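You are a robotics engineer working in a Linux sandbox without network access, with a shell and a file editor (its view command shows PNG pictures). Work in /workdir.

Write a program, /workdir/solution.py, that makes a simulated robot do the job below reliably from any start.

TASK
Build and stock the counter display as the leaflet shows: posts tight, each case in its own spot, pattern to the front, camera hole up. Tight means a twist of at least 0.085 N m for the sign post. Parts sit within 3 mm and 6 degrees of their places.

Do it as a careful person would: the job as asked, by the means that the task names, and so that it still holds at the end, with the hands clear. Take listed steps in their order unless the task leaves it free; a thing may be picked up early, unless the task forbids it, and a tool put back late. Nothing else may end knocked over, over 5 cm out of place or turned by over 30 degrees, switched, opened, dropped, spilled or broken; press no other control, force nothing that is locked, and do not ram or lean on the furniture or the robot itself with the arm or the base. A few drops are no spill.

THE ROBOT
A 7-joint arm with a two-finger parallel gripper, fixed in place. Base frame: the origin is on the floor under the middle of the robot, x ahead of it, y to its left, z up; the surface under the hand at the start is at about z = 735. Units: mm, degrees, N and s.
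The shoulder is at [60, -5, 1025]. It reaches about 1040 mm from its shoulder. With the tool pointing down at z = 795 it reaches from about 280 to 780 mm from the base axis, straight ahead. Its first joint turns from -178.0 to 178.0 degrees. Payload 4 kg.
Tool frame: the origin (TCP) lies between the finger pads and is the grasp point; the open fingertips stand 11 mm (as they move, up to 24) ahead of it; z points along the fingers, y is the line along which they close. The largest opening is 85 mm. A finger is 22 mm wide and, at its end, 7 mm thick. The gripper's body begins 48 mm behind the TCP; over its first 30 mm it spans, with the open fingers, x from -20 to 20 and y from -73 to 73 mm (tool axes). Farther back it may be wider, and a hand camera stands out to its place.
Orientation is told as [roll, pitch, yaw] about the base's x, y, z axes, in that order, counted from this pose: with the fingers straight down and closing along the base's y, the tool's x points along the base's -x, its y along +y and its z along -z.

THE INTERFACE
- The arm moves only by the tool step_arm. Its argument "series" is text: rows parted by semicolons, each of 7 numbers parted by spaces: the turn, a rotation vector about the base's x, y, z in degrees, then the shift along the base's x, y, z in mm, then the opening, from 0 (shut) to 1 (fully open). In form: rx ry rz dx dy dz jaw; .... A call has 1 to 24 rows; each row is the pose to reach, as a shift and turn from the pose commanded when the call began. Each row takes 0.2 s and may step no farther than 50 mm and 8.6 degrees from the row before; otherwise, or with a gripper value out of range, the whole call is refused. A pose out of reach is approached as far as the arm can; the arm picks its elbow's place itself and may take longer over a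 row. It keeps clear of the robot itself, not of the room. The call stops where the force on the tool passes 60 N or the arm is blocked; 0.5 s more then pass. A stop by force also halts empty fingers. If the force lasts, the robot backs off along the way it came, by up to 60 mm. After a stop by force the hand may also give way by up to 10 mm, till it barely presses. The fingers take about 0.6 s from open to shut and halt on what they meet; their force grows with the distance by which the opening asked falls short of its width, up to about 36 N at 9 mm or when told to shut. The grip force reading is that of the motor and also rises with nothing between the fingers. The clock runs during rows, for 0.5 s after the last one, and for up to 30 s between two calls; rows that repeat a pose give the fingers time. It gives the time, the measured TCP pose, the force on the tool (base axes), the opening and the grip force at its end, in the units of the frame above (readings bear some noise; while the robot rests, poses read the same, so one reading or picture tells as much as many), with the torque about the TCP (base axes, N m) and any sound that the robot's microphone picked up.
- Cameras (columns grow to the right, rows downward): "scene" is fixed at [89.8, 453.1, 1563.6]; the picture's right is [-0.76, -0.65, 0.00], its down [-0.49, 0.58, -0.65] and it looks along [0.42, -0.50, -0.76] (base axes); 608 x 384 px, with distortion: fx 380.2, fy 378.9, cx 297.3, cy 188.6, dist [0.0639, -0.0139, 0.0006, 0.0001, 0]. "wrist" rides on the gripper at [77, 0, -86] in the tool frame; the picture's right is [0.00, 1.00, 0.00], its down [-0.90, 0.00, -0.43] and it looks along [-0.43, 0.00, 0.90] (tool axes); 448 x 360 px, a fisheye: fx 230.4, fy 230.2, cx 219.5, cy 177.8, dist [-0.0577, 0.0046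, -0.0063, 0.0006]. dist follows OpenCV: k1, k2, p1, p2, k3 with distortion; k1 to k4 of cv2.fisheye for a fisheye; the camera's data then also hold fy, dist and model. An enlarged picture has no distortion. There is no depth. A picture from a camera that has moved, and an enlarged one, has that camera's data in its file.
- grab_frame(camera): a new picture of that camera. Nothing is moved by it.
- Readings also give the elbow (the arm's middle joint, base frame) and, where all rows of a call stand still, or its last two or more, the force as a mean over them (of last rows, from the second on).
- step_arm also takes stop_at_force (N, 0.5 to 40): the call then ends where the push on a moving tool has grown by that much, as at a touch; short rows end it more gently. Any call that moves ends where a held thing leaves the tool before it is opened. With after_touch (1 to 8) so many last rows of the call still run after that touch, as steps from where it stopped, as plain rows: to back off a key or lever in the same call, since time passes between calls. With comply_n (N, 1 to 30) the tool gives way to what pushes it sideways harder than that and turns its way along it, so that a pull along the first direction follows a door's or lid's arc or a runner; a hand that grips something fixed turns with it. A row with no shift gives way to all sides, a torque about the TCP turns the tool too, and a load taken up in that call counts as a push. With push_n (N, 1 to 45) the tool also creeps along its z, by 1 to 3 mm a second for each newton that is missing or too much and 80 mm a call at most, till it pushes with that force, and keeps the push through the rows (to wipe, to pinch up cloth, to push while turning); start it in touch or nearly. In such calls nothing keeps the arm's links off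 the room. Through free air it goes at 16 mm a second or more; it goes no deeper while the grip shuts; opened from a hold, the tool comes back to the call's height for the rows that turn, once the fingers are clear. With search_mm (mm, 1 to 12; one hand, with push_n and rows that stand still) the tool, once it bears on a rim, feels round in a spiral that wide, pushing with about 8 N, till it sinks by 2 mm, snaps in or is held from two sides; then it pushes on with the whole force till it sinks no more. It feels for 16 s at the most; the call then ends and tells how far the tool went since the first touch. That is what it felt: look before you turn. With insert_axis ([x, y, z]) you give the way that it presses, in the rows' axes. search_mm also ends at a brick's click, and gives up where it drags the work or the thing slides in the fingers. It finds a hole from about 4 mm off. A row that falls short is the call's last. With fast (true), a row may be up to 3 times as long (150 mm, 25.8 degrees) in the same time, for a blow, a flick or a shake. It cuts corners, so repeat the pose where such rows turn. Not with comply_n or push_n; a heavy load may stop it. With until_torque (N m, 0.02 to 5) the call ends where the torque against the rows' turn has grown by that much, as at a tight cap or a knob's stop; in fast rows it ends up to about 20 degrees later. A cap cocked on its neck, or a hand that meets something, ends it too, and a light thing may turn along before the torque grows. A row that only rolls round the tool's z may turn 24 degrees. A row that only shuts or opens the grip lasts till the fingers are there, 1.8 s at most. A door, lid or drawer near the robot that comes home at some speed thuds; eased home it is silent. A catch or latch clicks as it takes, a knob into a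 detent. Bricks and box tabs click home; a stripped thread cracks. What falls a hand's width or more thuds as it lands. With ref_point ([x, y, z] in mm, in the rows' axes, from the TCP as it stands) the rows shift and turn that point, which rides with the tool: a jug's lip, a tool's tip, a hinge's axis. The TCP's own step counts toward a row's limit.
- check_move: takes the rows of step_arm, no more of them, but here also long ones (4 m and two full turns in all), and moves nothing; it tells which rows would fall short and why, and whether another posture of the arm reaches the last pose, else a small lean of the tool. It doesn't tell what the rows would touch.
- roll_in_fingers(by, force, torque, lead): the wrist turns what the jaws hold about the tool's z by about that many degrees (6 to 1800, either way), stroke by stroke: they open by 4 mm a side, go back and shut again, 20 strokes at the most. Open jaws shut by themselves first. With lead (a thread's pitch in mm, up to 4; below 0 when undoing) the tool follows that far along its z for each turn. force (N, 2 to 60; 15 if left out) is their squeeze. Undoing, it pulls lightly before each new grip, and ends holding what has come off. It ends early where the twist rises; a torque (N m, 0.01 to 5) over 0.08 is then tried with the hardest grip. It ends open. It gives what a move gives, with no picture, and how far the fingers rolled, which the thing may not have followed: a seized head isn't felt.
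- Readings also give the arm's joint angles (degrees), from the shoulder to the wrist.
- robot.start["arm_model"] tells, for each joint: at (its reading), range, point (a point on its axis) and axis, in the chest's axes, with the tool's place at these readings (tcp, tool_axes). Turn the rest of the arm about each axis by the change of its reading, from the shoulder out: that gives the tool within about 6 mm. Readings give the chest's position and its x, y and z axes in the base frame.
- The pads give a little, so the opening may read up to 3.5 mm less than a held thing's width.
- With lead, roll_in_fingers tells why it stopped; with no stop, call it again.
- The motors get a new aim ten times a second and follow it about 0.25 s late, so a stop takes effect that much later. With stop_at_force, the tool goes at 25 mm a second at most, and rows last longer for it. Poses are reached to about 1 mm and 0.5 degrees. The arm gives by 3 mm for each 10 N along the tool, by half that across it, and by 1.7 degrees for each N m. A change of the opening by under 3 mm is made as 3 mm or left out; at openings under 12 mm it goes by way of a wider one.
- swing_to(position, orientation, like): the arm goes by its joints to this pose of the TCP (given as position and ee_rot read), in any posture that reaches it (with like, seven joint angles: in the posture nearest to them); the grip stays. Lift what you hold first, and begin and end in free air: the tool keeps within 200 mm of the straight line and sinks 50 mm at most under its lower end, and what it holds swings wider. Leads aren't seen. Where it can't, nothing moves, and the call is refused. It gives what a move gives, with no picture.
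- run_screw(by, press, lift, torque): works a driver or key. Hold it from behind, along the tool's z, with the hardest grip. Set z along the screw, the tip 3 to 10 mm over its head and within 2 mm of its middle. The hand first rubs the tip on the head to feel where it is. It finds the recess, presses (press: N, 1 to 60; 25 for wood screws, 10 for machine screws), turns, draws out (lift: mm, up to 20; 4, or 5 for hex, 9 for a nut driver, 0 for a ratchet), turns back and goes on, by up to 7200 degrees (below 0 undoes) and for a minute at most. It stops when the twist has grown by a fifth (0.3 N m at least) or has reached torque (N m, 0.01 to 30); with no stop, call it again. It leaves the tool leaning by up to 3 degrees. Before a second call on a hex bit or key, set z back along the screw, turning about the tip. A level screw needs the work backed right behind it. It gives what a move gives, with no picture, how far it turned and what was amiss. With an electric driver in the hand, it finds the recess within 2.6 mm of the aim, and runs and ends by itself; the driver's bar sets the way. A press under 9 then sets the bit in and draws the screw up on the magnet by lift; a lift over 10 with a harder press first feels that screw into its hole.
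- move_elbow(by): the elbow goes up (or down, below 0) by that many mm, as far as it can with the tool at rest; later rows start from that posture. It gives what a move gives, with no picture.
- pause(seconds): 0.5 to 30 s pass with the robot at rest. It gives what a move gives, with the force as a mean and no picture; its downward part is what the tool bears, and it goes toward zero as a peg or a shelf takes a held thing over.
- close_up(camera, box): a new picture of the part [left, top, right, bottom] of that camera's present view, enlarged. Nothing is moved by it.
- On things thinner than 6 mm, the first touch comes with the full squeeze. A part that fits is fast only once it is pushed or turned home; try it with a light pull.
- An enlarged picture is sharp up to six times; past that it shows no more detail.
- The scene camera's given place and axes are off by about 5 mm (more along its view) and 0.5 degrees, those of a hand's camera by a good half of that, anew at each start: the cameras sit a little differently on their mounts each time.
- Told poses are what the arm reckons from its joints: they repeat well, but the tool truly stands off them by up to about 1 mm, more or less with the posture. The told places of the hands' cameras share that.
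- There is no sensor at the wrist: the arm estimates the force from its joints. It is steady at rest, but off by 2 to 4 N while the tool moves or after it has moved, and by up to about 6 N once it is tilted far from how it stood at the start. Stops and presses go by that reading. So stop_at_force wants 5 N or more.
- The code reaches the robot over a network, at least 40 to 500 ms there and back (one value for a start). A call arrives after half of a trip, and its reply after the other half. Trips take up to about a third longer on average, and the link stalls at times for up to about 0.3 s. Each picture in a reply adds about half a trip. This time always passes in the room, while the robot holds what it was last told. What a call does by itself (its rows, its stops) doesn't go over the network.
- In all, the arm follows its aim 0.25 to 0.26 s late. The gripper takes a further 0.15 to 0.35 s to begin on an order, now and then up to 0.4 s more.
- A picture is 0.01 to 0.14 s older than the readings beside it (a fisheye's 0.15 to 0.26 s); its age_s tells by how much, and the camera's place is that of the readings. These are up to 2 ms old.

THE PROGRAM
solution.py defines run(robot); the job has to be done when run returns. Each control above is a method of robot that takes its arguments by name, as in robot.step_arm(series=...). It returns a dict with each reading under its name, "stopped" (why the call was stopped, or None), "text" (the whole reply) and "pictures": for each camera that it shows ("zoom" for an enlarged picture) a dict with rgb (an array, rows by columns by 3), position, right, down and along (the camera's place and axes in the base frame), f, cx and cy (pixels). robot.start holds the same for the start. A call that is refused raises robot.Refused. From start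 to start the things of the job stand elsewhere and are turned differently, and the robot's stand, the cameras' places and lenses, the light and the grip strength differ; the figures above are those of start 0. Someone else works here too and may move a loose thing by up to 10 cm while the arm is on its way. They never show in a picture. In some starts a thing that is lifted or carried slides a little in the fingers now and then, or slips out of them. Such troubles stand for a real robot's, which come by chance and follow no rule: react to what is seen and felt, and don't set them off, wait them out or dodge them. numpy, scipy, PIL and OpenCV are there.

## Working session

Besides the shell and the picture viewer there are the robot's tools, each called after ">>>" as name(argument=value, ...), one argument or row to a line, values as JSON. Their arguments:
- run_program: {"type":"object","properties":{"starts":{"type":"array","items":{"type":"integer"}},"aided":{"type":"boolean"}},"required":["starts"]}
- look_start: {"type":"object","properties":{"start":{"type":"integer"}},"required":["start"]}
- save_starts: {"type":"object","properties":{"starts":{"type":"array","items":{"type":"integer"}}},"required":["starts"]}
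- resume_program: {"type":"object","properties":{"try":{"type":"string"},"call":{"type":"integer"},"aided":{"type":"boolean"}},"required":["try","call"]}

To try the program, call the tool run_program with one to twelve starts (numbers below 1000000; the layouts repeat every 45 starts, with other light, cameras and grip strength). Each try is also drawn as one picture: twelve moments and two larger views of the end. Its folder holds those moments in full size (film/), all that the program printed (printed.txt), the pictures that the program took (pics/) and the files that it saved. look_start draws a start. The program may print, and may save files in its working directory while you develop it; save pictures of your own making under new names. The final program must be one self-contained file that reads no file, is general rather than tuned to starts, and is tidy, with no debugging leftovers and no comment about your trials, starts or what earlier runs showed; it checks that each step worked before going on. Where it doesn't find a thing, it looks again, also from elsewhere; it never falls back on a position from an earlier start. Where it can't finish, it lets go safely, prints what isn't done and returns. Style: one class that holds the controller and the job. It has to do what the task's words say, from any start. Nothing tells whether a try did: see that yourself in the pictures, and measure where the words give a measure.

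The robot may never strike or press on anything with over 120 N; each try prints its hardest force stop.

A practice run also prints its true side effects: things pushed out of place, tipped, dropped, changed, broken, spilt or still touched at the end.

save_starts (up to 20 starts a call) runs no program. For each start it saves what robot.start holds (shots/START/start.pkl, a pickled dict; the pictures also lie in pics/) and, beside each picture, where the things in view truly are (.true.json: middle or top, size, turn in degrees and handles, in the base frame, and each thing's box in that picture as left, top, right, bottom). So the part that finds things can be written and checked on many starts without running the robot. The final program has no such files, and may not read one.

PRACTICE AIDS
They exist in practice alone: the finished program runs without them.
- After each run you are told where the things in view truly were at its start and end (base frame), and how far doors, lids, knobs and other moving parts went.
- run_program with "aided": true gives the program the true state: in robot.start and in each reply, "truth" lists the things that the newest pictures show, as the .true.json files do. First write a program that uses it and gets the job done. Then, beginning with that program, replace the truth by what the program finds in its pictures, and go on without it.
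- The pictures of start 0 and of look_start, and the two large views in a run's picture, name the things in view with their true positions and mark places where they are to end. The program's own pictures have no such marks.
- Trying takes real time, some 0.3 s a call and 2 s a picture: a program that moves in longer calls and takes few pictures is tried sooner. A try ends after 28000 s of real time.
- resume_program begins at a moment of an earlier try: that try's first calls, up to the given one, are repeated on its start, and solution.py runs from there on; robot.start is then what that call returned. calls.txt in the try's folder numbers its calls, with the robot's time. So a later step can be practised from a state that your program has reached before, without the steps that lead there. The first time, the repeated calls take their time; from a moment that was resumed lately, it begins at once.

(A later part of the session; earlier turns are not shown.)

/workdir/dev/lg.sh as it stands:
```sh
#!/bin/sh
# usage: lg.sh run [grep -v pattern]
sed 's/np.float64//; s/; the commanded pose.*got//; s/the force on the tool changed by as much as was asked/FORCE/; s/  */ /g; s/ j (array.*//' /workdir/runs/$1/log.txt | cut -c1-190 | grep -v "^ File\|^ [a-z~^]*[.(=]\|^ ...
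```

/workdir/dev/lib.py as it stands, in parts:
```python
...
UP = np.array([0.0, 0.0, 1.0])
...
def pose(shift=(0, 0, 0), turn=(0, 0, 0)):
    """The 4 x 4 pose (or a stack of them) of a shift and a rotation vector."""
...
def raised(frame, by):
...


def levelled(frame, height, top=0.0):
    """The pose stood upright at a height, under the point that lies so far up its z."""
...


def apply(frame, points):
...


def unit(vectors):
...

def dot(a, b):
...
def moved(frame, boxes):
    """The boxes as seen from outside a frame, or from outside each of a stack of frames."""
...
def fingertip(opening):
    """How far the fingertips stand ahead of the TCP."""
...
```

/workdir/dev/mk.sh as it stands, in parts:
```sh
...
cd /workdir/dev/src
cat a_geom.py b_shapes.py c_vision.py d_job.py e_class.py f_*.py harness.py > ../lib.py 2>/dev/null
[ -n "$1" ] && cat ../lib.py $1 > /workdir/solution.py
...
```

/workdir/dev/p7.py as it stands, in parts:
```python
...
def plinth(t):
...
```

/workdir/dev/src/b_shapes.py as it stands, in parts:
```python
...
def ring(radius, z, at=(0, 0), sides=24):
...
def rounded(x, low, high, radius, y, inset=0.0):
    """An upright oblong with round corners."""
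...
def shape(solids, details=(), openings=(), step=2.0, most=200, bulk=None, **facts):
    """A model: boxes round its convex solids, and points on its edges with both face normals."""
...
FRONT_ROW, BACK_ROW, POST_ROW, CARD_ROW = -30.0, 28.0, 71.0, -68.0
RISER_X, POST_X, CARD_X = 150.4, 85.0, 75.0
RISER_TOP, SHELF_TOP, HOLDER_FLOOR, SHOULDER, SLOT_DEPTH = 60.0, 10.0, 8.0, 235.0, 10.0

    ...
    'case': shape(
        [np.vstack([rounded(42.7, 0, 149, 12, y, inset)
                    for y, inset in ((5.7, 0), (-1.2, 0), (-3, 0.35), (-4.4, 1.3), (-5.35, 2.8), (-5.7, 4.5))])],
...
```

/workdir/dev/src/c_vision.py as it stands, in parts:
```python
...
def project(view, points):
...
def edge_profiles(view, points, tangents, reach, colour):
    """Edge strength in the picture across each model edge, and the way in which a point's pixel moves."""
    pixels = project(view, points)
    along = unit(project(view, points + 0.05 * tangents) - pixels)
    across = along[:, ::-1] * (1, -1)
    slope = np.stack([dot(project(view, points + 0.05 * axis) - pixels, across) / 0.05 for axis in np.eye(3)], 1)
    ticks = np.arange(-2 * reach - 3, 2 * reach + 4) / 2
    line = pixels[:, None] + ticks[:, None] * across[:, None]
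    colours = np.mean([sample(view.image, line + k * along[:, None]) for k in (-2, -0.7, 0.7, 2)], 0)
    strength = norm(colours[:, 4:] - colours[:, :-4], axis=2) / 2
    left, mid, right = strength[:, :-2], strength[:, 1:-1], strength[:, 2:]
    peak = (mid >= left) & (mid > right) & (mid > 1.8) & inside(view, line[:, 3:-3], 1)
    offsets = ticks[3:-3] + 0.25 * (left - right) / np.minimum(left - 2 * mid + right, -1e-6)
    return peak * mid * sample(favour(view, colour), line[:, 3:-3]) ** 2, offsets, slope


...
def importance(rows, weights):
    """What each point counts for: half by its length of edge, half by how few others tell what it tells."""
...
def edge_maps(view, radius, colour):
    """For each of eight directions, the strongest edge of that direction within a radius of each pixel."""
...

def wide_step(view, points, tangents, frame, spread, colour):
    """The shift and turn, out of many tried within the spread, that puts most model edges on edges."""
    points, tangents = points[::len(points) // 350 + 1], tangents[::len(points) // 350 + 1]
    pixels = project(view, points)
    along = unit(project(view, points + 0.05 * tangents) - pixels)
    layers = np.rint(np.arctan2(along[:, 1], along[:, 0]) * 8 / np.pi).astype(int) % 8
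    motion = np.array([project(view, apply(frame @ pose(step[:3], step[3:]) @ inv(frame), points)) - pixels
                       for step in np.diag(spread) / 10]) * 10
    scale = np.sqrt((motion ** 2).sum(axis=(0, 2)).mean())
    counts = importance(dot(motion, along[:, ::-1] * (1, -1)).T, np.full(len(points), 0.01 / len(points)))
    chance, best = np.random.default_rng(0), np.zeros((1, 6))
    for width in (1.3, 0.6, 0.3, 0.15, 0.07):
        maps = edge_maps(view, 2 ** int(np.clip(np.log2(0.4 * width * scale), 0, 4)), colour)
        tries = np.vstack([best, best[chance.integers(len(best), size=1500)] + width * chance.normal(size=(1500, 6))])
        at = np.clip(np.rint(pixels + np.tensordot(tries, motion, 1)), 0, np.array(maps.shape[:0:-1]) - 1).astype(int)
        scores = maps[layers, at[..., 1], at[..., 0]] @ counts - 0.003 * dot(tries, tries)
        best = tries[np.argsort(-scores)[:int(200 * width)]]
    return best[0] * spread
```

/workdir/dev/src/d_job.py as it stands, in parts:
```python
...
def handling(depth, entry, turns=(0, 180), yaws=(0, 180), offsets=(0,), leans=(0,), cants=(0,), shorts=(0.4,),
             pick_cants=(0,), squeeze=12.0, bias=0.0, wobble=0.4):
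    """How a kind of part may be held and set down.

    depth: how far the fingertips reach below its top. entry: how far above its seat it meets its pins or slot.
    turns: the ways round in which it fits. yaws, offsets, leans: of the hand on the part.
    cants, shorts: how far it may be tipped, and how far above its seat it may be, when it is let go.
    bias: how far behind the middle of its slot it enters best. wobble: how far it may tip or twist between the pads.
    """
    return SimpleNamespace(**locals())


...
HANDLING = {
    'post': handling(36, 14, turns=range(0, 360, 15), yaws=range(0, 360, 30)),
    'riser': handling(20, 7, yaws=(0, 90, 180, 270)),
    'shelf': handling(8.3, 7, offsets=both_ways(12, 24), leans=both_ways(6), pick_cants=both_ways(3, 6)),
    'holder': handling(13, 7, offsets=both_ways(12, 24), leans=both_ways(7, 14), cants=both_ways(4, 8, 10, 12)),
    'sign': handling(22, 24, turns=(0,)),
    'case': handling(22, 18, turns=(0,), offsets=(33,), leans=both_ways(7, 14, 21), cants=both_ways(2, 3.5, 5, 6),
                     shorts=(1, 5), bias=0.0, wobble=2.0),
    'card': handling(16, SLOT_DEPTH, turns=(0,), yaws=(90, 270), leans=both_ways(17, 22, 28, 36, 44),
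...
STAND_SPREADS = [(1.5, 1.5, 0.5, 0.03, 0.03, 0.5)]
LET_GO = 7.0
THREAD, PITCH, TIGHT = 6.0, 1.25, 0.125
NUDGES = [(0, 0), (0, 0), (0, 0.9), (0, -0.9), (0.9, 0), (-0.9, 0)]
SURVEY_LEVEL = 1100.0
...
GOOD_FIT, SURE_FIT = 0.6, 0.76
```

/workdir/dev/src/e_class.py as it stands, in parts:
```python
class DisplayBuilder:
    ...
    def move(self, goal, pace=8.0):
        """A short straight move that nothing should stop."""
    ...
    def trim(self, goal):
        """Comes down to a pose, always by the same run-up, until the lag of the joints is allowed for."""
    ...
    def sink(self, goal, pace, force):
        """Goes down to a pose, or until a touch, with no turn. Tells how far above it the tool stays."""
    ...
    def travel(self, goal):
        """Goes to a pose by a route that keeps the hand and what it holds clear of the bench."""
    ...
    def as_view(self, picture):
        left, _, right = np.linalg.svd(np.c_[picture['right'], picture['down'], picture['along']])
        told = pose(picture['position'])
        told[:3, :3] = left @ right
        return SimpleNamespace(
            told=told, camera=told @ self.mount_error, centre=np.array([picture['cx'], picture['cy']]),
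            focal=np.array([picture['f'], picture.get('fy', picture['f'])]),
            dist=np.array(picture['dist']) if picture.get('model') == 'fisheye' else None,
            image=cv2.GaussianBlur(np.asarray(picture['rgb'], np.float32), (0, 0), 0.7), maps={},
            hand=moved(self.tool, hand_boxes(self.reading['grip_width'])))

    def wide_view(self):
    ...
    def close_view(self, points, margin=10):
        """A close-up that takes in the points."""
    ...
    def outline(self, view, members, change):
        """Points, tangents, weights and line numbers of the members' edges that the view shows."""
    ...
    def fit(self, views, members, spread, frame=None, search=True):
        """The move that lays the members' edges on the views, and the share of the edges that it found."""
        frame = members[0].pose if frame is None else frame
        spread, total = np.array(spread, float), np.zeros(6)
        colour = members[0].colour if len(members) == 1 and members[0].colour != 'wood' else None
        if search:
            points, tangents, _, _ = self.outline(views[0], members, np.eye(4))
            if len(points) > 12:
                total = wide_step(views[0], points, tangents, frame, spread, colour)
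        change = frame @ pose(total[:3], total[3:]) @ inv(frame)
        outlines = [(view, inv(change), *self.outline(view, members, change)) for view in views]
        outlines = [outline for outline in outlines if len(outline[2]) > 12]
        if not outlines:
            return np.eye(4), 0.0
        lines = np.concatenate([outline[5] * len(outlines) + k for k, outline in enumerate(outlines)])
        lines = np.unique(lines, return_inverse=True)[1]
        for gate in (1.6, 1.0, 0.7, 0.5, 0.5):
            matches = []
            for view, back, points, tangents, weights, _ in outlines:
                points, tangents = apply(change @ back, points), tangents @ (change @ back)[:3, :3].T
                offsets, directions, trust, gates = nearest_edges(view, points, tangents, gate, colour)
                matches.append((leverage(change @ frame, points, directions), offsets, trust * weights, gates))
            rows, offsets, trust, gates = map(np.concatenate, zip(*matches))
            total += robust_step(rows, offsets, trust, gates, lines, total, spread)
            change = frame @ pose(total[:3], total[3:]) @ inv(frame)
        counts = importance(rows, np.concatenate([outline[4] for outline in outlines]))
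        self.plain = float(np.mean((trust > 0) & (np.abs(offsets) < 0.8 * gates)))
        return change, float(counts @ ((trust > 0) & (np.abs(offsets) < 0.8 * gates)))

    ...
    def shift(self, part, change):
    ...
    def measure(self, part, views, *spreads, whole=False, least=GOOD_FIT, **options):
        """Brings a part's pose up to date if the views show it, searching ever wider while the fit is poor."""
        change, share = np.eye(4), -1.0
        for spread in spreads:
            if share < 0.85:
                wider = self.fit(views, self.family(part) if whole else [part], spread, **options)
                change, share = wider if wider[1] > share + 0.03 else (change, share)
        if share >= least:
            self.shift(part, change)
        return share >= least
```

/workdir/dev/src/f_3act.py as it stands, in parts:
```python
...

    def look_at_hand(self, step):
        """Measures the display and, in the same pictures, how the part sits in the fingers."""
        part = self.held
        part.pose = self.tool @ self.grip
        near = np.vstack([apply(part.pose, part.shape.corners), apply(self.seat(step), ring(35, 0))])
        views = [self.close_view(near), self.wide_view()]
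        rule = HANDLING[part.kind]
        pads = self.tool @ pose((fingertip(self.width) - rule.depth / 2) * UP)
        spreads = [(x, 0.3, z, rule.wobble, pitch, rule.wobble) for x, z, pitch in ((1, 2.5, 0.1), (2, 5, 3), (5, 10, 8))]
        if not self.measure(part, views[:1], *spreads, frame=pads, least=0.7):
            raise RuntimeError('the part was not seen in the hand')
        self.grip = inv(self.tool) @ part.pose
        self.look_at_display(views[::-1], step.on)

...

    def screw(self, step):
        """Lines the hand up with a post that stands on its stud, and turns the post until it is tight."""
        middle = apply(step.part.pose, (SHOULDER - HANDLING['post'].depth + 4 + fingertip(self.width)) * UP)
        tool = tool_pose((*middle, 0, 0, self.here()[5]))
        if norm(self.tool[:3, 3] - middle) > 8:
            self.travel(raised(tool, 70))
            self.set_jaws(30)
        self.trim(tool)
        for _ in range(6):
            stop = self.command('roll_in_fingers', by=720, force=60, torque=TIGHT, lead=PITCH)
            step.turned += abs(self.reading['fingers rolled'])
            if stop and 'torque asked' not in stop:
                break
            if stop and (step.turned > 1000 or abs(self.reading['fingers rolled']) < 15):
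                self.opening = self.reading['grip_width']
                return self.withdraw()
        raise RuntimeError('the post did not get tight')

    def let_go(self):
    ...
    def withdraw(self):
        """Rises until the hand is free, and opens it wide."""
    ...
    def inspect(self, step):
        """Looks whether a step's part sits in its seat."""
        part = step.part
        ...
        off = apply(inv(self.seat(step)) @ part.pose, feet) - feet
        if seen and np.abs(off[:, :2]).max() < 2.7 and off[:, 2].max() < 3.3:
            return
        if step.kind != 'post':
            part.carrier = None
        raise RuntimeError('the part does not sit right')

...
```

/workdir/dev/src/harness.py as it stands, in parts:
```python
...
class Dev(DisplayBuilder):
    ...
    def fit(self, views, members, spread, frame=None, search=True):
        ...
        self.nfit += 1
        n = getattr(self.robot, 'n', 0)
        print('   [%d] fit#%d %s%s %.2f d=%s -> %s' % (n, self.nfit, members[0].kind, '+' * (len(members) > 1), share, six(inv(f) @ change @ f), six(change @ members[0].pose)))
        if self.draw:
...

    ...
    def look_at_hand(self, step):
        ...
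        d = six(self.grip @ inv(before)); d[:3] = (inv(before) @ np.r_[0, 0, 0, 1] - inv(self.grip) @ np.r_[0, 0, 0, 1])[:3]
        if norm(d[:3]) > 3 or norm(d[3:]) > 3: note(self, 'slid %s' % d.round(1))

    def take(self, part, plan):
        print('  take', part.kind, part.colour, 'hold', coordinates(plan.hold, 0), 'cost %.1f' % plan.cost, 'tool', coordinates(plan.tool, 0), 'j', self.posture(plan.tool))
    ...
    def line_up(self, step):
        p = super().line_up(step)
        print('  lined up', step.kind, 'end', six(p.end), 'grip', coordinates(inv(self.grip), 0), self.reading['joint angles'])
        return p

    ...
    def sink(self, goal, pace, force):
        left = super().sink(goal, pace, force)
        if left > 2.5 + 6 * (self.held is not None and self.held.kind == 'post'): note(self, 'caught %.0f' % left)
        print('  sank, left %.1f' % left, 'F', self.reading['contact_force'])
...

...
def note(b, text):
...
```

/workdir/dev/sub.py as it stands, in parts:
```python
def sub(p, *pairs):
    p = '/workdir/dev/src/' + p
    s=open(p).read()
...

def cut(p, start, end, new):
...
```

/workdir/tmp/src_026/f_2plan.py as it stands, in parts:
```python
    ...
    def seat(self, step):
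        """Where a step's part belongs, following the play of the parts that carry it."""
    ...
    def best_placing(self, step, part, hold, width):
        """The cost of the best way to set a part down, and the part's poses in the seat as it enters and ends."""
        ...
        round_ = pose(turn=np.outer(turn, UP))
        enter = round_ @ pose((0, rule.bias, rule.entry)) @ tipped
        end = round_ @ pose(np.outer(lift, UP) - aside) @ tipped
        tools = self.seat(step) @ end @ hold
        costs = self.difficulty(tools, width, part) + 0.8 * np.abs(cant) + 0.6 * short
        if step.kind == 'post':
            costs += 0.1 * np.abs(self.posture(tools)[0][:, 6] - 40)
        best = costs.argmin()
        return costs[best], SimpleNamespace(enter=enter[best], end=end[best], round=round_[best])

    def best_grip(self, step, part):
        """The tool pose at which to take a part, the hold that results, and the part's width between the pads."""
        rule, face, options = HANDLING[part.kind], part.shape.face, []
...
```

```bash
cd /workdir/dev; cat > /tmp/e4.py <<'E'
import sys; sys.path.insert(0,'/workdir/dev')
from sub import *
cut('c_vision.py', 'def wide_step', None, '''def edge_score(view, points, tangents, frame, spread, colour):
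    """A function that tells how well each of many moves, in units of the spread, puts the points on edges."""
    points, tangents = points[::len(points) // 350 + 1], tangents[::len(points) // 350 + 1]
    pixels = project(view, points)
    along = unit(project(view, points + 0.05 * tangents) - pixels)
    layers = np.rint(np.arctan2(along[:, 1], along[:, 0]) * 8 / np.pi).astype(int) % 8
    motion = np.array([project(view, apply(frame @ pose(step[:3], step[3:]) @ inv(frame), points)) - pixels
                       for step in np.diag(spread) / 10]) * 10
    scale = np.sqrt((motion ** 2).sum(axis=(0, 2)).mean())
    counts = importance(dot(motion, along[:, ::-1] * (1, -1)).T, np.full(len(points), 0.01 / len(points)))

    def score(tries, width):
        maps = edge_maps(view, 2 ** int(np.clip(np.log2(0.4 * width * scale), 0, 4)), colour)
        at = np.clip(np.rint(pixels + np.tensordot(tries, motion, 1)), 0, np.array(maps.shape[:0:-1]) - 1).astype(int)
        return maps[layers, at[..., 1], at[..., 0]] @ counts

    return score


def wide_step(scores):
    """The move that scores best, out of many tried in ever narrower clouds."""
    chance, best = np.random.default_rng(0), np.zeros((1, 6))
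    for width in (1.3, 0.6, 0.3, 0.15, 0.07):
        tries = np.vstack([best, best[chance.integers(len(best), size=1500)] + width * chance.normal(size=(1500, 6))])
        merit = np.mean([score(tries, width) for score in scores], 0) - 0.003 * dot(tries, tries)
        best = tries[np.argsort(-merit)[:int(200 * width)]]
    return best[0]


''')
cut('e_class.py', "        if search:\n", "        change = frame @ pose(total", '''        outlines = [(view, *self.outline(view, members, np.eye(4))[:2]) for view in views if search]
        scores = [edge_score(*outline, frame, spread, colour) for outline in outlines if len(outline[1]) > 12]
        if scores:
            total = wide_step(scores) * spread
''')
sub('e_class.py', "            if share < 0.85:", "            if share < 0.82:", "share + 0.03", "share + 0.06")
sub('d_job.py',
"pick_cants=(0,), squeeze=12.0, bias=0.0, wobble=0.4):", "pick_cants=(0,), squeeze=12.0, bias=0.0, dip=0.0, wobble=0.4, aside=0.0):",
"    bias: how far behind the middle of its slot it enters best. wobble: how far it may tip or twist between the pads.\n",
"    bias: how far behind the middle of its slot it enters best. dip: how far the end under the camera leads.\n    wobble: how far it may tip or twist between the pads. aside: how far it waits from a seat that it would hide.\n",
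"handling(22, 24, turns=(0,)),", "handling(22, 22, turns=(0,), aside=22.0),",
"bias=0.0, wobble=2.0", "bias=-0.7, dip=4.5, wobble=2.0",
"THREAD, PITCH, TIGHT = 6.0, 1.25, 0.125", "PITCH, TIGHT = 1.25, 0.125",
"NUDGES = [(0, 0), (0, 0), (0, 0.9), (0, -0.9), (0.9, 0), (-0.9, 0)]", "NUDGES = [(0, 0), (0, 0), (0, -0.9), (0, 0.9), (1.5, 0), (-1.5, 0), (3, 0), (-3, 0)]")
sub('f_2plan.py',
"""        enter = round_ @ pose((0, rule.bias, rule.entry)) @ tipped
        end = round_ @ pose(np.outer(lift, UP) - aside) @ tipped
""", """        corner = pose((np.sign(hold[0, 3]) * (part.shape.face[0] - CORNER), 0, CORNER))
        tipped = tipped @ corner @ pose(turn=(0, np.sign(hold[0, 3]) * rule.dip, 0)) @ inv(corner)
        enter = round_ @ pose((0, rule.bias, rule.entry)) @ tipped
        end = round_ @ pose(np.outer(lift, UP) - aside) @ tipped
""")
sub('b_shapes.py', "rounded(42.7, 0, 149, 12, y, inset)", "rounded(42.7, 0, 149, CORNER, y, inset)", "RISER_X, POST_X, CARD_X = 150.4, 85.0, 75.0\n", "RISER_X, POST_X, CARD_X, CORNER = 150.4, 85.0, 75.0, 12.0\n")
cut('f_3act.py', "    def look_at_hand", "    def screw", '''    def look_at_hand(self, step, earlier=()):
        """Measures how the part sits in the fingers and, in the same pictures, the display. Gives the close-ups.

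        Earlier close-ups have the part in the same place before another background, and so tell the two apart.
        """
        part, rule = self.held, HANDLING[self.held.kind]
        part.pose = self.tool @ self.grip
        corners = apply(part.pose, part.shape.corners)
        views = [self.close_view(np.vstack([corners, apply(self.seat(step), ring(35, 0))]))]
        if rule.dip or rule.aside:
            feet = corners[part.shape.corners[:, 2] < 1]
            views.append(self.close_view(feet[np.argsort(apply(inv(self.tool), feet)[:, 0])[-2:]]))
        for view in earlier:
            carried = self.tool @ inv(view.tool)
            view.tool, view.camera, view.hand = self.tool, carried @ view.camera, moved(carried, view.hand)
        pads = self.tool @ pose((fingertip(self.width) - rule.depth / 2) * UP)
        spreads = [(x, 0.3, z, rule.wobble, pitch, rule.wobble) for x, z, pitch in ((1, 3, 0.1), (2, 5, 3), (5, 10, 8))]
        if not self.measure(part, [*views, *earlier], *spreads, frame=pads, least=0.65):
            raise RuntimeError('the part was not seen in the hand')
        self.grip = inv(self.tool) @ part.pose
        self.look_at_display([self.wide_view(), views[0]])
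        for on in step.on:
            if on.kind != 'post':
                self.measure(on.part, views, (0.5, 0.5, 0.01, 0.01, 0.01, 0.5), search=False)
        return views

    def look_at_display(self, views):
        self.shift(self.plinth, levelled(self.plinth.pose, self.deck) @ inv(self.plinth.pose))
        if not self.measure(self.plinth, views, *STAND_SPREADS, whole=True):
            raise RuntimeError('the plinth was not seen')

    def look_at_posts(self, posts):
        """Measures the tip of the post under the camera, which is far nearer to the hand than the plinth is."""
        tips = [apply(post.pose, ring(8, SHOULDER + 10)) for post in posts]
        view = self.close_view(max(tips, key=lambda tip: apply(inv(self.tool), tip)[0, 0]))
        change, share = self.fit([view], posts, (1.5, 1.5, 0.3, 0.01, 0.01, 0.01))
        for post in posts if share >= GOOD_FIT else ():
            self.shift(post, change)

    def line_up(self, step):
        """Brings the held part to a little above its seat and measures it. Gives the placing and the close-ups."""
        rule, views = HANDLING[step.kind], []
        for _ in range(4):
            placing = self.best_placing(step, self.held, inv(self.grip), self.width)[1]
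            waiting = pose((0, -rule.aside, 16)) @ placing.enter
            self.travel(self.seat(step) @ waiting @ inv(self.grip))
            views = self.look_at_hand(step)
            off = inv(self.seat(step) @ waiting) @ self.held.pose
            if np.abs(apply(off, self.held.shape.corners) - self.held.shape.corners).max() < 7:
                if rule.aside:
                    self.look_at_posts([on.part for on in step.on])
                return placing, views
        raise RuntimeError('the part would not line up')

    def set_down(self, step):
        """Lowers the held part into its seat, a little to one side or another if it catches, and lets go."""
        for nudge in NUDGES:
            placing, views = self.line_up(step)
            enter, end = pose((*nudge, 2.5)) @ placing.enter, pose((*nudge, 0)) @ placing.end
            self.move(raised(self.seat(step) @ enter @ inv(self.grip), 1.5))
            self.look_at_hand(step, views)
            self.trim(self.seat(step) @ enter @ inv(self.grip))
            left = self.sink(self.seat(step) @ end @ inv(self.grip), 1.2, 6)
            if left < 0.6 * (placing.enter - placing.end)[2, 3]:
                break
            self.move(raised(self.seat(step) @ enter @ inv(self.grip), 2), 2.0)
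        else:
            raise RuntimeError('the part did not go in')
        part = step.part = self.held
        self.let_go()
        part.pose, part.carrier = self.seat(step), self.plinth
        if step.kind != 'post':
            self.withdraw()

''')
sub('e_class.py', "told=told, camera=told", "tool=self.tool, told=told, camera=told")
sub('f_3act.py', """        if seen and np.abs(off[:, :2]).max() < 2.7 and off[:, 2].max() < 3.3:
            return
        if step.kind != 'post':
            part.carrier = None
        raise""", """        if step.kind == 'post':
            part.pose = self.seat(step)
        if seen and np.abs(off[:, :2]).max() < 3.8 and off[:, 2].max() < 3.5:
            return
        if step.kind != 'post':
            part.carrier = None
        raise""")
sub('harness.py', "fit#%d %s%s %.2f d=%s -> %s' % (n, self.nfit, members[0].kind, '+' * (len(members) > 1), share,", "fit#%d %s%s %.2f/%.2f d=%s -> %s' % (n, self.nfit, members[0].kind, '+' * (len(members) > 1), share, getattr(self, 'plain', 0),",
"    def look_at_hand(self, step):\n        before = self.grip\n        super().look_at_hand(step)\n", "    def look_at_hand(self, step, earlier=()):\n        before = self.grip\n        views = super().look_at_hand(step, earlier)\n",
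"note(self, 'slid %s' % d.round(1))\n", "note(self, 'slid %s' % d.round(1))\n        return views\n",
"        p = super().line_up(step)\n", "        p, views = super().line_up(step)\n", "        return p\n", "        return p, views\n",
"left > 2.5 + 6 *", "left > 3 + 5.5 *")
E
python /tmp/e4.py; ./mk.sh main_all.py; grep -n "THREAD" src/*.py | grep -v main_
```

```text
(no output)
```

>>> run_program(
  starts=[1,2,3,4],
)

```text
start 1: the program ran to its end; ended at 117 s after 55 calls; force stops 0; side effects: show post0 is still touched; picture: runs/028_start1/film.png
truly, at the start (base frame, mm): display plinth middle [371.0, 379.0, 756.0], turned -45.0 degrees; white riser middle [510.0, 52.0, 774.0], turned -52.0 degrees; white riser middle [397.0, 69.0, 774.0], turned 0.0 degrees; display shelf middle [260.0, 270.0, 749.0], turned -45.0 degrees; header sign middle [627.0, 133.0, 782.0], turned 45.0 degrees; yellow price card middle [493.0, 162.0, 770.0], turned -45.0 degrees; red offer card middle [529.0, 197.0, 770.0], turned -45.0 degrees; purple case holder middle [90.0, 425.0, 754.0], turned 125.0 degrees; teal wave phone case middle [92.0, 630.0, 822.0], turned -45.0 degrees; purple case holder middle [117.0, 465.0, 754.0], turned -45.0 degrees; orange dotted phone case middle [-15.0, 525.0, 822.0], turned -45.0 degrees; purple case holder middle [153.0, 501.0, 754.0], turned -45.0 degrees; yellow star phone case middle [128.0, 665.0, 822.0], turned -45.0 degrees; purple case holder middle [188.0, 536.0, 754.0], turned -45.0 degrees; white heart phone case middle [21.0, 560.0, 822.0], turned -45.0 degrees; purple case holder middle [224.0, 571.0, 754.0], turned -45.0 degrees
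truly, at the end (base frame, mm): display plinth middle [371.0, 379.0, 756.0], turned -45.0 degrees; white riser middle [510.0, 52.0, 774.0], turned -52.0 degrees; white riser middle [397.0, 69.0, 774.0], turned 0.0 degrees; display shelf middle [260.0, 270.0, 749.0], turned -45.0 degrees; header sign middle [627.0, 133.0, 782.0], turned 45.0 degrees; yellow price card middle [493.0, 162.0, 770.0], turned -45.0 degrees; red offer card middle [529.0, 197.0, 770.0], turned -45.0 degrees; purple case holder middle [90.0, 425.0, 754.0], turned 125.0 degrees; teal wave phone case middle [92.0, 630.0, 822.0], turned -45.0 degrees; purple case holder middle [117.0, 465.0, 754.0], turned -45.0 degrees; orange dotted phone case middle [-15.0, 525.0, 822.0], turned -45.0 degrees; purple case holder middle [153.0, 501.0, 754.0], turned -45.0 degrees; yellow star phone case middle [128.0, 665.0, 822.0], turned -45.0 degrees; purple case holder middle [188.0, 536.0, 754.0], turned -45.0 degrees; white heart phone case middle [21.0, 560.0, 822.0], turned -45.0 degrees; purple case holder middle [224.0, 571.0, 754.0], turned -45.0 degrees
0 post post: the part was not seen in the hand post: the part was not seen in the hand post: the part was not seen in the hand post: the part was not seen in the hand
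still holding at step 0
not done: [0]

start 2: the program ran to its end; ended at 1940 s after 883 calls; force stops 0; side effects: none; picture: runs/028_start2/film.png
truly, at the start (base frame, mm): display plinth middle [438.0, 375.0, 756.0], turned -45.0 degrees; white riser middle [457.0, 125.0, 774.0], turned -25.0 degrees; white riser middle [547.0, 16.0, 774.0], turned -38.0 degrees; display shelf middle [329.0, 265.0, 749.0], turned -45.0 degrees; header sign middle [697.0, 131.0, 782.0], turned 45.0 degrees; yellow price card middle [562.0, 159.0, 770.0], turned -45.0 degrees; red offer card middle [598.0, 194.0, 770.0], turned -45.0 degrees; purple case holder middle [148.0, 424.0, 754.0], turned -45.0 degrees; teal wave phone case middle [158.0, 624.0, 822.0], turned -45.0 degrees; purple case holder middle [184.0, 460.0, 754.0], turned -45.0 degrees; orange dotted phone case middle [51.0, 518.0, 822.0], turned -45.0 degrees; purple case holder middle [219.0, 495.0, 754.0], turned -45.0 degrees; yellow star phone case middle [193.0, 660.0, 822.0], turned -45.0 degrees; purple case holder middle [255.0, 530.0, 754.0], turned -45.0 degrees; white heart phone case middle [87.0, 553.0, 822.0], turned -45.0 degrees; purple case holder middle [349.0, 652.0, 753.0], turned -99.0 degrees
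truly, at the end (base frame, mm): display plinth middle [439.0, 376.0, 756.0], turned -45.0 degrees; white riser middle [352.0, 502.0, 792.0], turned 135.0 degrees; white riser middle [565.0, 290.0, 792.0], turned -45.0 degrees; display shelf middle [459.0, 396.0, 827.0], turned 135.0 degrees; header sign middle [489.0, 427.0, 1019.0], turned 135.0 degrees; yellow price card middle [337.0, 380.0, 772.0], turned -45.0 degrees; red offer card middle [444.0, 275.0, 772.0], turned -45.0 degrees; purple case holder middle [459.0, 396.0, 842.0], turned 136.0 degrees; teal wave phone case middle [388.0, 467.0, 912.0], turned -45.0 degrees; purple case holder middle [530.0, 325.0, 842.0], turned -45.0 degrees; orange dotted phone case middle [459.0, 396.0, 912.0], turned -44.0 degrees; purple case holder middle [418.0, 354.0, 772.0], turned -45.0 degrees; yellow star phone case middle [531.0, 325.0, 912.0], turned -45.0 degrees; purple case holder middle [347.0, 425.0, 772.0], turned 135.0 degrees; white heart phone case middle [346.0, 426.0, 842.0], turned -45.0 degrees; purple case holder middle [388.0, 467.0, 842.0], turned 135.0 degrees
10 holder [390] caught 28 holder: the fingers met something [408] caught 25 holder: the fingers met something [444] caught 29 holder: the fingers met something [463] caught 28 holder: the fingers met something
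11 sign [488] slid [ 0.3  0.1 -8.4 -0.   0.  -0.1]
19 card [761] caught 7 [774] caught 7 [785] caught 6 [796] caught 7 [806] caught 7 [819] caught 7 [830] caught 7 [844] caught 7 card: the part did not go in [856] caught 7 [866] caught 7
not done: [10, 17]

start 3: the program ran to its end; ended at 1633 s after 813 calls; force stops 0; side effects: none; picture: runs/028_start3/film.png
truly, at the start (base frame, mm): display plinth middle [483.0, -170.0, 756.0], turned -90.0 degrees; white riser middle [320.0, -399.0, 774.0], turned -5.0 degrees; white riser middle [362.0, -522.0, 774.0], turned 4.0 degrees; display shelf middle [315.0, -177.0, 749.0], turned -89.0 degrees; header sign middle [491.0, -525.0, 782.0], turned 0.0 degrees; yellow price card middle [417.0, -410.0, 770.0], turned -90.0 degrees; red offer card middle [467.0, -410.0, 770.0], turned -90.0 degrees; purple case holder middle [314.0, 71.0, 754.0], turned -90.0 degrees; teal wave phone case middle [463.0, 205.0, 822.0], turned -90.0 degrees; purple case holder middle [364.0, 70.0, 754.0], turned -90.0 degrees; orange dotted phone case middle [313.0, 206.0, 822.0], turned -90.0 degrees; purple case holder middle [414.0, 70.0, 754.0], turned -90.0 degrees; yellow star phone case middle [513.0, 204.0, 822.0], turned -90.0 degrees; purple case holder middle [464.0, 70.0, 754.0], turned -90.0 degrees; white heart phone case middle [363.0, 205.0, 822.0], turned -90.0 degrees; purple case holder middle [687.0, -45.0, 748.0], turned -151.0 degrees
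truly, at the end (base frame, mm): display plinth middle [484.0, -170.0, 756.0], turned -90.0 degrees; white riser middle [512.0, -20.0, 792.0], turned 90.0 degrees; display shelf middle [512.0, -170.0, 827.0], turned 90.0 degrees; header sign middle [555.0, -169.0, 1019.0], turned 90.0 degrees; yellow price card middle [415.0, -95.0, 772.0], turned -90.0 degrees; red offer card middle [415.0, -245.0, 772.0], turned -90.0 degrees; purple case holder middle [454.0, -270.0, 772.0], turned 89.0 degrees; teal wave phone case middle [510.0, -70.0, 912.0], turned -90.0 degrees; purple case holder middle [454.0, -170.0, 772.0], turned 90.0 degrees; orange dotted phone case middle [511.0, -171.0, 912.0], turned -90.0 degrees; purple case holder middle [454.0, -70.0, 772.0], turned -90.0 degrees; yellow star phone case middle [512.0, -270.0, 912.0], turned -90.0 degrees; purple case holder middle [512.0, -270.0, 842.0], turned -90.0 degrees; white heart phone case middle [454.0, -70.0, 842.0], turned -90.0 degrees; purple case holder middle [511.0, -70.0, 842.0], turned -90.0 degrees; blue flower phone case middle [452.0, -170.0, 842.0], turned -90.0 degrees
6 holder [260] caught 6 [270] caught 6
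7 holder holder: the fingers did not close on the part [336] caught 5
12 case [510] caught 15 [522] caught 13
16 case [685] caught 3
19 card [796] caught 7
not done: []

start 4: the program ran to its end; ended at 1655 s after 781 calls; force stops 0; side effects: none; picture: runs/028_start4/film.png
truly, at the start (base frame, mm): display plinth middle [444.0, 317.0, 756.0], turned -33.0 degrees; white riser middle [566.0, -40.0, 774.0], turned 56.0 degrees; white riser middle [483.0, -26.0, 774.0], turned 63.0 degrees; display shelf middle [329.0, 194.0, 749.0], turned -45.0 degrees; header sign middle [697.0, 60.0, 782.0], turned 45.0 degrees; yellow price card middle [562.0, 88.0, 770.0], turned -45.0 degrees; red offer card middle [598.0, 124.0, 770.0], turned -45.0 degrees; purple case holder middle [148.0, 354.0, 754.0], turned -45.0 degrees; teal wave phone case middle [158.0, 553.0, 822.0], turned -45.0 degrees; purple case holder middle [184.0, 389.0, 754.0], turned -45.0 degrees; orange dotted phone case middle [51.0, 447.0, 822.0], turned -45.0 degrees; purple case holder middle [219.0, 424.0, 754.0], turned -45.0 degrees; yellow star phone case middle [193.0, 589.0, 822.0], turned -45.0 degrees; purple case holder middle [255.0, 460.0, 754.0], turned -45.0 degrees; white heart phone case middle [87.0, 483.0, 822.0], turned -45.0 degrees; purple case holder middle [290.0, 495.0, 754.0], turned -45.0 degrees
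truly, at the end (base frame, mm): display plinth middle [444.0, 318.0, 756.0], turned -33.0 degrees; white riser middle [586.0, 261.0, 792.0], turned -32.0 degrees; display shelf middle [460.0, 341.0, 827.0], turned 147.0 degrees; header sign middle [483.0, 378.0, 1019.0], turned 147.0 degrees; yellow price card middle [344.0, 300.0, 772.0], turned -33.0 degrees; red offer card middle [471.0, 220.0, 772.0], turned -33.0 degrees; purple case holder middle [460.0, 341.0, 842.0], turned 147.0 degrees; teal wave phone case middle [376.0, 395.0, 912.0], turned -32.0 degrees; purple case holder middle [544.0, 288.0, 842.0], turned -33.0 degrees; orange dotted phone case middle [460.0, 341.0, 912.0], turned -33.0 degrees; purple case holder middle [344.0, 346.0, 772.0], turned -33.0 degrees; yellow star phone case middle [545.0, 288.0, 912.0], turned -32.0 degrees; purple case holder middle [428.0, 293.0, 772.0], turned -33.0 degrees; white heart phone case middle [344.0, 346.0, 842.0], turned -33.0 degrees; purple case holder middle [512.0, 238.0, 772.0], turned -33.0 degrees; blue flower phone case middle [428.0, 293.0, 842.0], turned -33.0 degrees
4 shelf [195] caught 3
10 holder [385] LEFT holder: a move was stopped: stopped in row 7: the held thing left the  [409] LEFT holder: a move was stopped: stopped in row 9: the held thing left the 
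not done: []
```

```bash
cd /workdir; dev/lg.sh 028_start1 | sed -n '/=== step 0/,$p' | cut -c1-150 | head -14; echo; dev/lg.sh 028_start2 | sed -n '/=== step 10/,/=== step 11/p' | cut -c1-150 | head -16; echo;  dev/lg.sh 028_start2 | sed -n '/=== step 19/,$p' | cut -c1-150 | grep -v "NOTE\|stopped" | head -24; ls runs/028_start1/ov | tail -22 | head -6;  ls runs/028_start2/ov | grep "^38[0-9]\|^75[0-9]"
```

```text
=== step 0 post None
 [32] fit#89 tray+ 0.85/0.84 d=[-0.96 -1.33 -0.29 0. 0.01 -0.03] -> [584.23 176.06 755.93 0.01 0.01 -45.57]
 [33] fit#90 post 0.81/0.82 d=[ 0.78 -0.94 0.08 0.01 0.15 0. ] -> [570.95 273.97 756.03 0.08 0.14 -45.57]
 [35] fit#91 tray+ 0.82/0.81 d=[-0.03 -0.59 -0.4 -0.02 0. 0.05] -> [583.78 175.66 755.53 -0.01 0.02 -45.52]
 [36] fit#92 post 0.89/0.91 d=[ 0.57 0.64 0.07 -0.07 -0.08 0. ] -> [571.28 273.6 755.69 -0.04 0.11 -45.52]
 take post None hold [ 0. 0. 223.49 0. -0. -30. ] cost 0.9 tool [571.71 273.6 979.17 -0. 0.11 -75.52]
 sank, left -0.1 F [0.7, -0.6, 0.2]
 taken width 13.9 force [0.5, -0.8, -2.1] [28.0, 39.8, -0.4, 55.6, 0.5, 84.9, 76.2]
 [45] fit#93 post 0.50/0.48 d=[ 1.26 0.01 9.48 -0.11 -0. 0. ] -> [360.61 489.3 778.3 -0.04 0.09 -45.5 ]
 [45] fit#94 post 0.52/0.49 d=[ 4.13 -0.11 16.44 -0.11 -1.05 0. ] -> [360.77 488.16 771.37 -0.89 -0.56 -45.5 ]
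 [45] fit#95 post 0.57/0.53 d=[ 9.44 -0.06 8.54 -0.09 -2.02 0. ] -> [360.35 489.78 779.35 -1.7 -1.15 -45.49]
post: the part was not seen in the hand
 [48] fit#96 post 0.44/0.40 d=[ 1.33 -0.02 10.64 -0.11 0. 0. ] -> [360.96 489.87 777.74 -0.03 0.09 -45.5 ]
 [48] fit#97 post 0.48/0.43 d=[ 3.3 -0.02 14.58 -0.12 -0.78 0. ] -> [361.22 488.91 773.81 -0.66 -0.4 -45.5 ]

=== step 10 holder purple
 [380] fit#194 holder 0.91/0.93 d=[-0.35 0.05 -4.24 0.04 -0.35 -0.4 ] -> [615.05 529.84 734.96 0.45 -0.1 141.85]
 [381] fit#195 holder 0.97/0.98 d=[-0.74 -0.92 -0.24 0.05 -0. 0.07] -> [616.34 530.02 734.72 0.02 0.06 141.93]
 take holder purple hold [ 29.84 -0. 39.1 0. 14. 180. ] cost 447.7 tool [592.86 548.44 773.81 -8.63 -11.02 -38.07]
 NOTE caught 28
 sank, left 27.6 F [2.1, -0.3, 0.4]
holder: the fingers met something
 [398] fit#196 holder 0.87/0.91 d=[ 0.17 0.62 -0.78 -0.14 -0.31 -0.06] -> [615.84 529.65 733.94 0.32 -0.31 141.86]
 [399] fit#197 holder 0.91/0.90 d=[ 0.75 -0.58 1.76 -0.36 -0.4 0.26] -> [615.67 530.43 735.7 0.34 -0.62 142.12]
 take holder purple hold [ 29.84 -0. 39.1 0. 14. 180. ] cost 446.0 tool [592.16 548.52 774.79 -8.59 -11.05 -37.87]
 NOTE caught 25
 sank, left 25.3 F [-0.3, -0.5, -0.2]
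holder: the fingers met something
 [417] fit#198 holder 0.83/0.87 d=[-0.24 0.33 -1.69 -0.09 -0.37 -0.21] -> [615.7 529.78 734.01 0.42 -0.26 141.92]
 [418] fit#199 holder 0.67/0.64 d=[ 1.43 -0.18 3.19 0.02 -0.26 0.16] -> [614.79 530.67 737.2 0.33 -0.09 142.08]
 [424] fit#200 holder 0.83/0.88 d=[-2.52 4.04 0.29 -0.97 -0.19 1.13] -> [419.23 349.65 741.29 -0.26 -1.23 135.19]

=== step 19 card red
 [739] fit#305 tray+ 1.00/1.00 d=[-0.55 0.09 0.33 0. -0. -0.01] -> [654.22 174.05 756.95 0.02 -0.01 -44.83]
 [740] fit#306 card 1.00/1.00 d=[ 0.7 -0.65 -0.11 0.17 0.01 0. ] -> [597.63 194.14 746.83 0.18 -0.06 -44.82]
 take card red hold [ -0. -5.59 51.49 17. -0. -90. ] cost 4.4 tool [ 593.58 190.05 798.31 12.2 -12.11 -134.82]
 sank, left 0.4 F [0.8, 0.6, -0.1]
 taken width 60.0 force [0.7, 1.2, -0.7] [7.6, 40.2, -11.3, 96.3, -2.3, 28.9, 31.5]
 [750] fit#307 card 0.99/0.99 d=[-0.23 0.14 1.1 -0.05 -0. -0.12] -> [444.04 275.05 773.88 -0.16 0.19 -44.64]
 [751] fit#308 plinth+ 0.67/0.67 d=[0.56 0.53 0.14 0. 0.01 0.02] -> [439.15 376.47 758.57 0.01 0.01 -44.69]
 lined up card end [0. 0. 1.5 0. 0. 0. ] grip [ -0.12 -5.21 53.2 17.11 0.05 -90.11] [28.6, 30.4, -5.8, 117.4, -3.0, 15.8, 14.9]
 [753] fit#309 card 0.92/0.94 d=[-0.15 0.08 0.14 -0.04 -0. -0.07] -> [444.43 274.9 762.53 -0.02 -0.26 -44.47]
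 [754] fit#310 plinth+ 0.70/0.69 d=[ 0.51 -0.3 0.27 -0. 0.01 0.02] -> [439.3 375.9 758.7 0. 0.01 -44.67]
 sank, left 7.0 F [0.0, -0.1, -0.9]
 [764] fit#311 card 0.96/0.96 d=[ 0.13 0.15 -0.19 -0.1 0. -0.09] -> [444.56 274.34 774.57 0.31 -0. -44.37]
 [765] fit#312 plinth+ 0.71/0.71 d=[-0.11 0.19 0.46 -0. 0.01 0.04] -> [439.35 376.12 758.89 0. 0.01 -44.63]
 lined up card end [0. 0. 1.5 0. 0. 0. ] grip [ -0.32 -5.18 53.15 17.12 0.2 -90.25] [27.4, 30.3, -6.8, 117.9, -2.8, 15.2, 15.2]
 [767] fit#313 card 0.97/0.97 d=[ 0.02 0.03 0.32 -0.04 -0.01 -0.07] -> [445.31 275.25 762.95 -0.11 -0.21 -44.71]
 [768] fit#314 plinth+ 0.73/0.73 d=[-0.05 0.05 0.32 -0. 0.01 0.04] -> [439.35 376.19 758.75 0. 0.01 -44.59]
 sank, left 7.2 F [0.1, 0.1, 0.9]
 [777] fit#315 card 1.00/1.00 d=[-0.35 -0.1 -0.02 -0.01 -0. 0.14] -> [444.54 274.82 775.43 -0.37 0.25 -44.95]
 [778] fit#316 plinth+ 0.73/0.70 d=[-0.36 -0.23 0.4 -0.01 0.01 -0.07] -> [438.94 376.28 758.83 -0. 0.01 -44.66]
 lined up card end [0. 0. 1.5 0. 0. 0. ] grip [ -0.24 -4.96 53.54 17.13 0.25 -90.17] [28.3, 30.3, -6.1, 117.0, -2.5, 16.6, 14.1]
 [780] fit#317 card 0.90/0.93 d=[-0.14 -0.04 0.51 0.09 -0. -0.1 ] -> [443.81 274.62 762.26 0.41 -0.01 -44.73]
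 [781] fit#318 plinth+ 0.69/0.69 d=[ 0.21 0.28 0.38 -0.01 0.01 0.01] -> [439.29 376.33 758.8 -0. 0.02 -44.65]
 sank, left 6.4 F [1.4, 0.3, 0.9]
032_89_tray0.jpg
033_90_post0.jpg
035_91_tray0.jpg
036_92_post0.jpg
045_93_post0.jpg
045_94_post0.jpg
380_194_holder0.jpg
381_195_holder0.jpg
381_195_holder1.jpg
750_307_card0.jpg
751_308_plinth0.jpg
751_308_plinth1.jpg
753_309_card0.jpg
753_309_card1.jpg
754_310_plinth0.jpg
754_310_plinth1.jpg
```

```bash
cd /workdir/dev; ls; wc -l src/*.py; cat mk.sh; ls /workdir
```

```text
__pycache__
ef.py
ex.py
go.sh
he0.pkl
kin.py
lg.sh
lib.py
m1.py
m2.py
m3.py
m4.py
m5.py
mk.sh
off.py
p1.py
p2.py
p3.py
p4.py
p5.py
p6.py
p7.py
p8.py
src
sub.py
t1.py
t2.py
t3.py
t4.py
t5.py
t6.py
tools.py
  159 src/a_geom.py
  100 src/b_shapes.py
  181 src/c_vision.py
   75 src/d_job.py
  318 src/e_class.py
  186 src/f_1find.py
   62 src/f_2plan.py
  208 src/f_3act.py
   36 src/f_4job.py
  129 src/harness.py
   18 src/main_all.py
   17 src/main_collect.py
   23 src/main_photo.py
   16 src/main_post.py
   34 src/main_post2.py
    6 src/main_prep.py
   13 src/main_steps.py
   27 src/main_win.py
   20 src/main_x.py
 1628 total
#!/bin/sh
# usage: mk.sh main.py  -> solution.py
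cd /workdir/dev/src
cat a_geom.py b_shapes.py c_vision.py d_job.py e_class.py f_*.py harness.py > ../lib.py 2>/dev/null
[ -n "$1" ] && cat ../lib.py $1 > /workdir/solution.py
python -c "import ast;ast.parse(open('/workdir/solution.py').read())"
dev
pics
runs
shots
solution.py
start0
tmp
```

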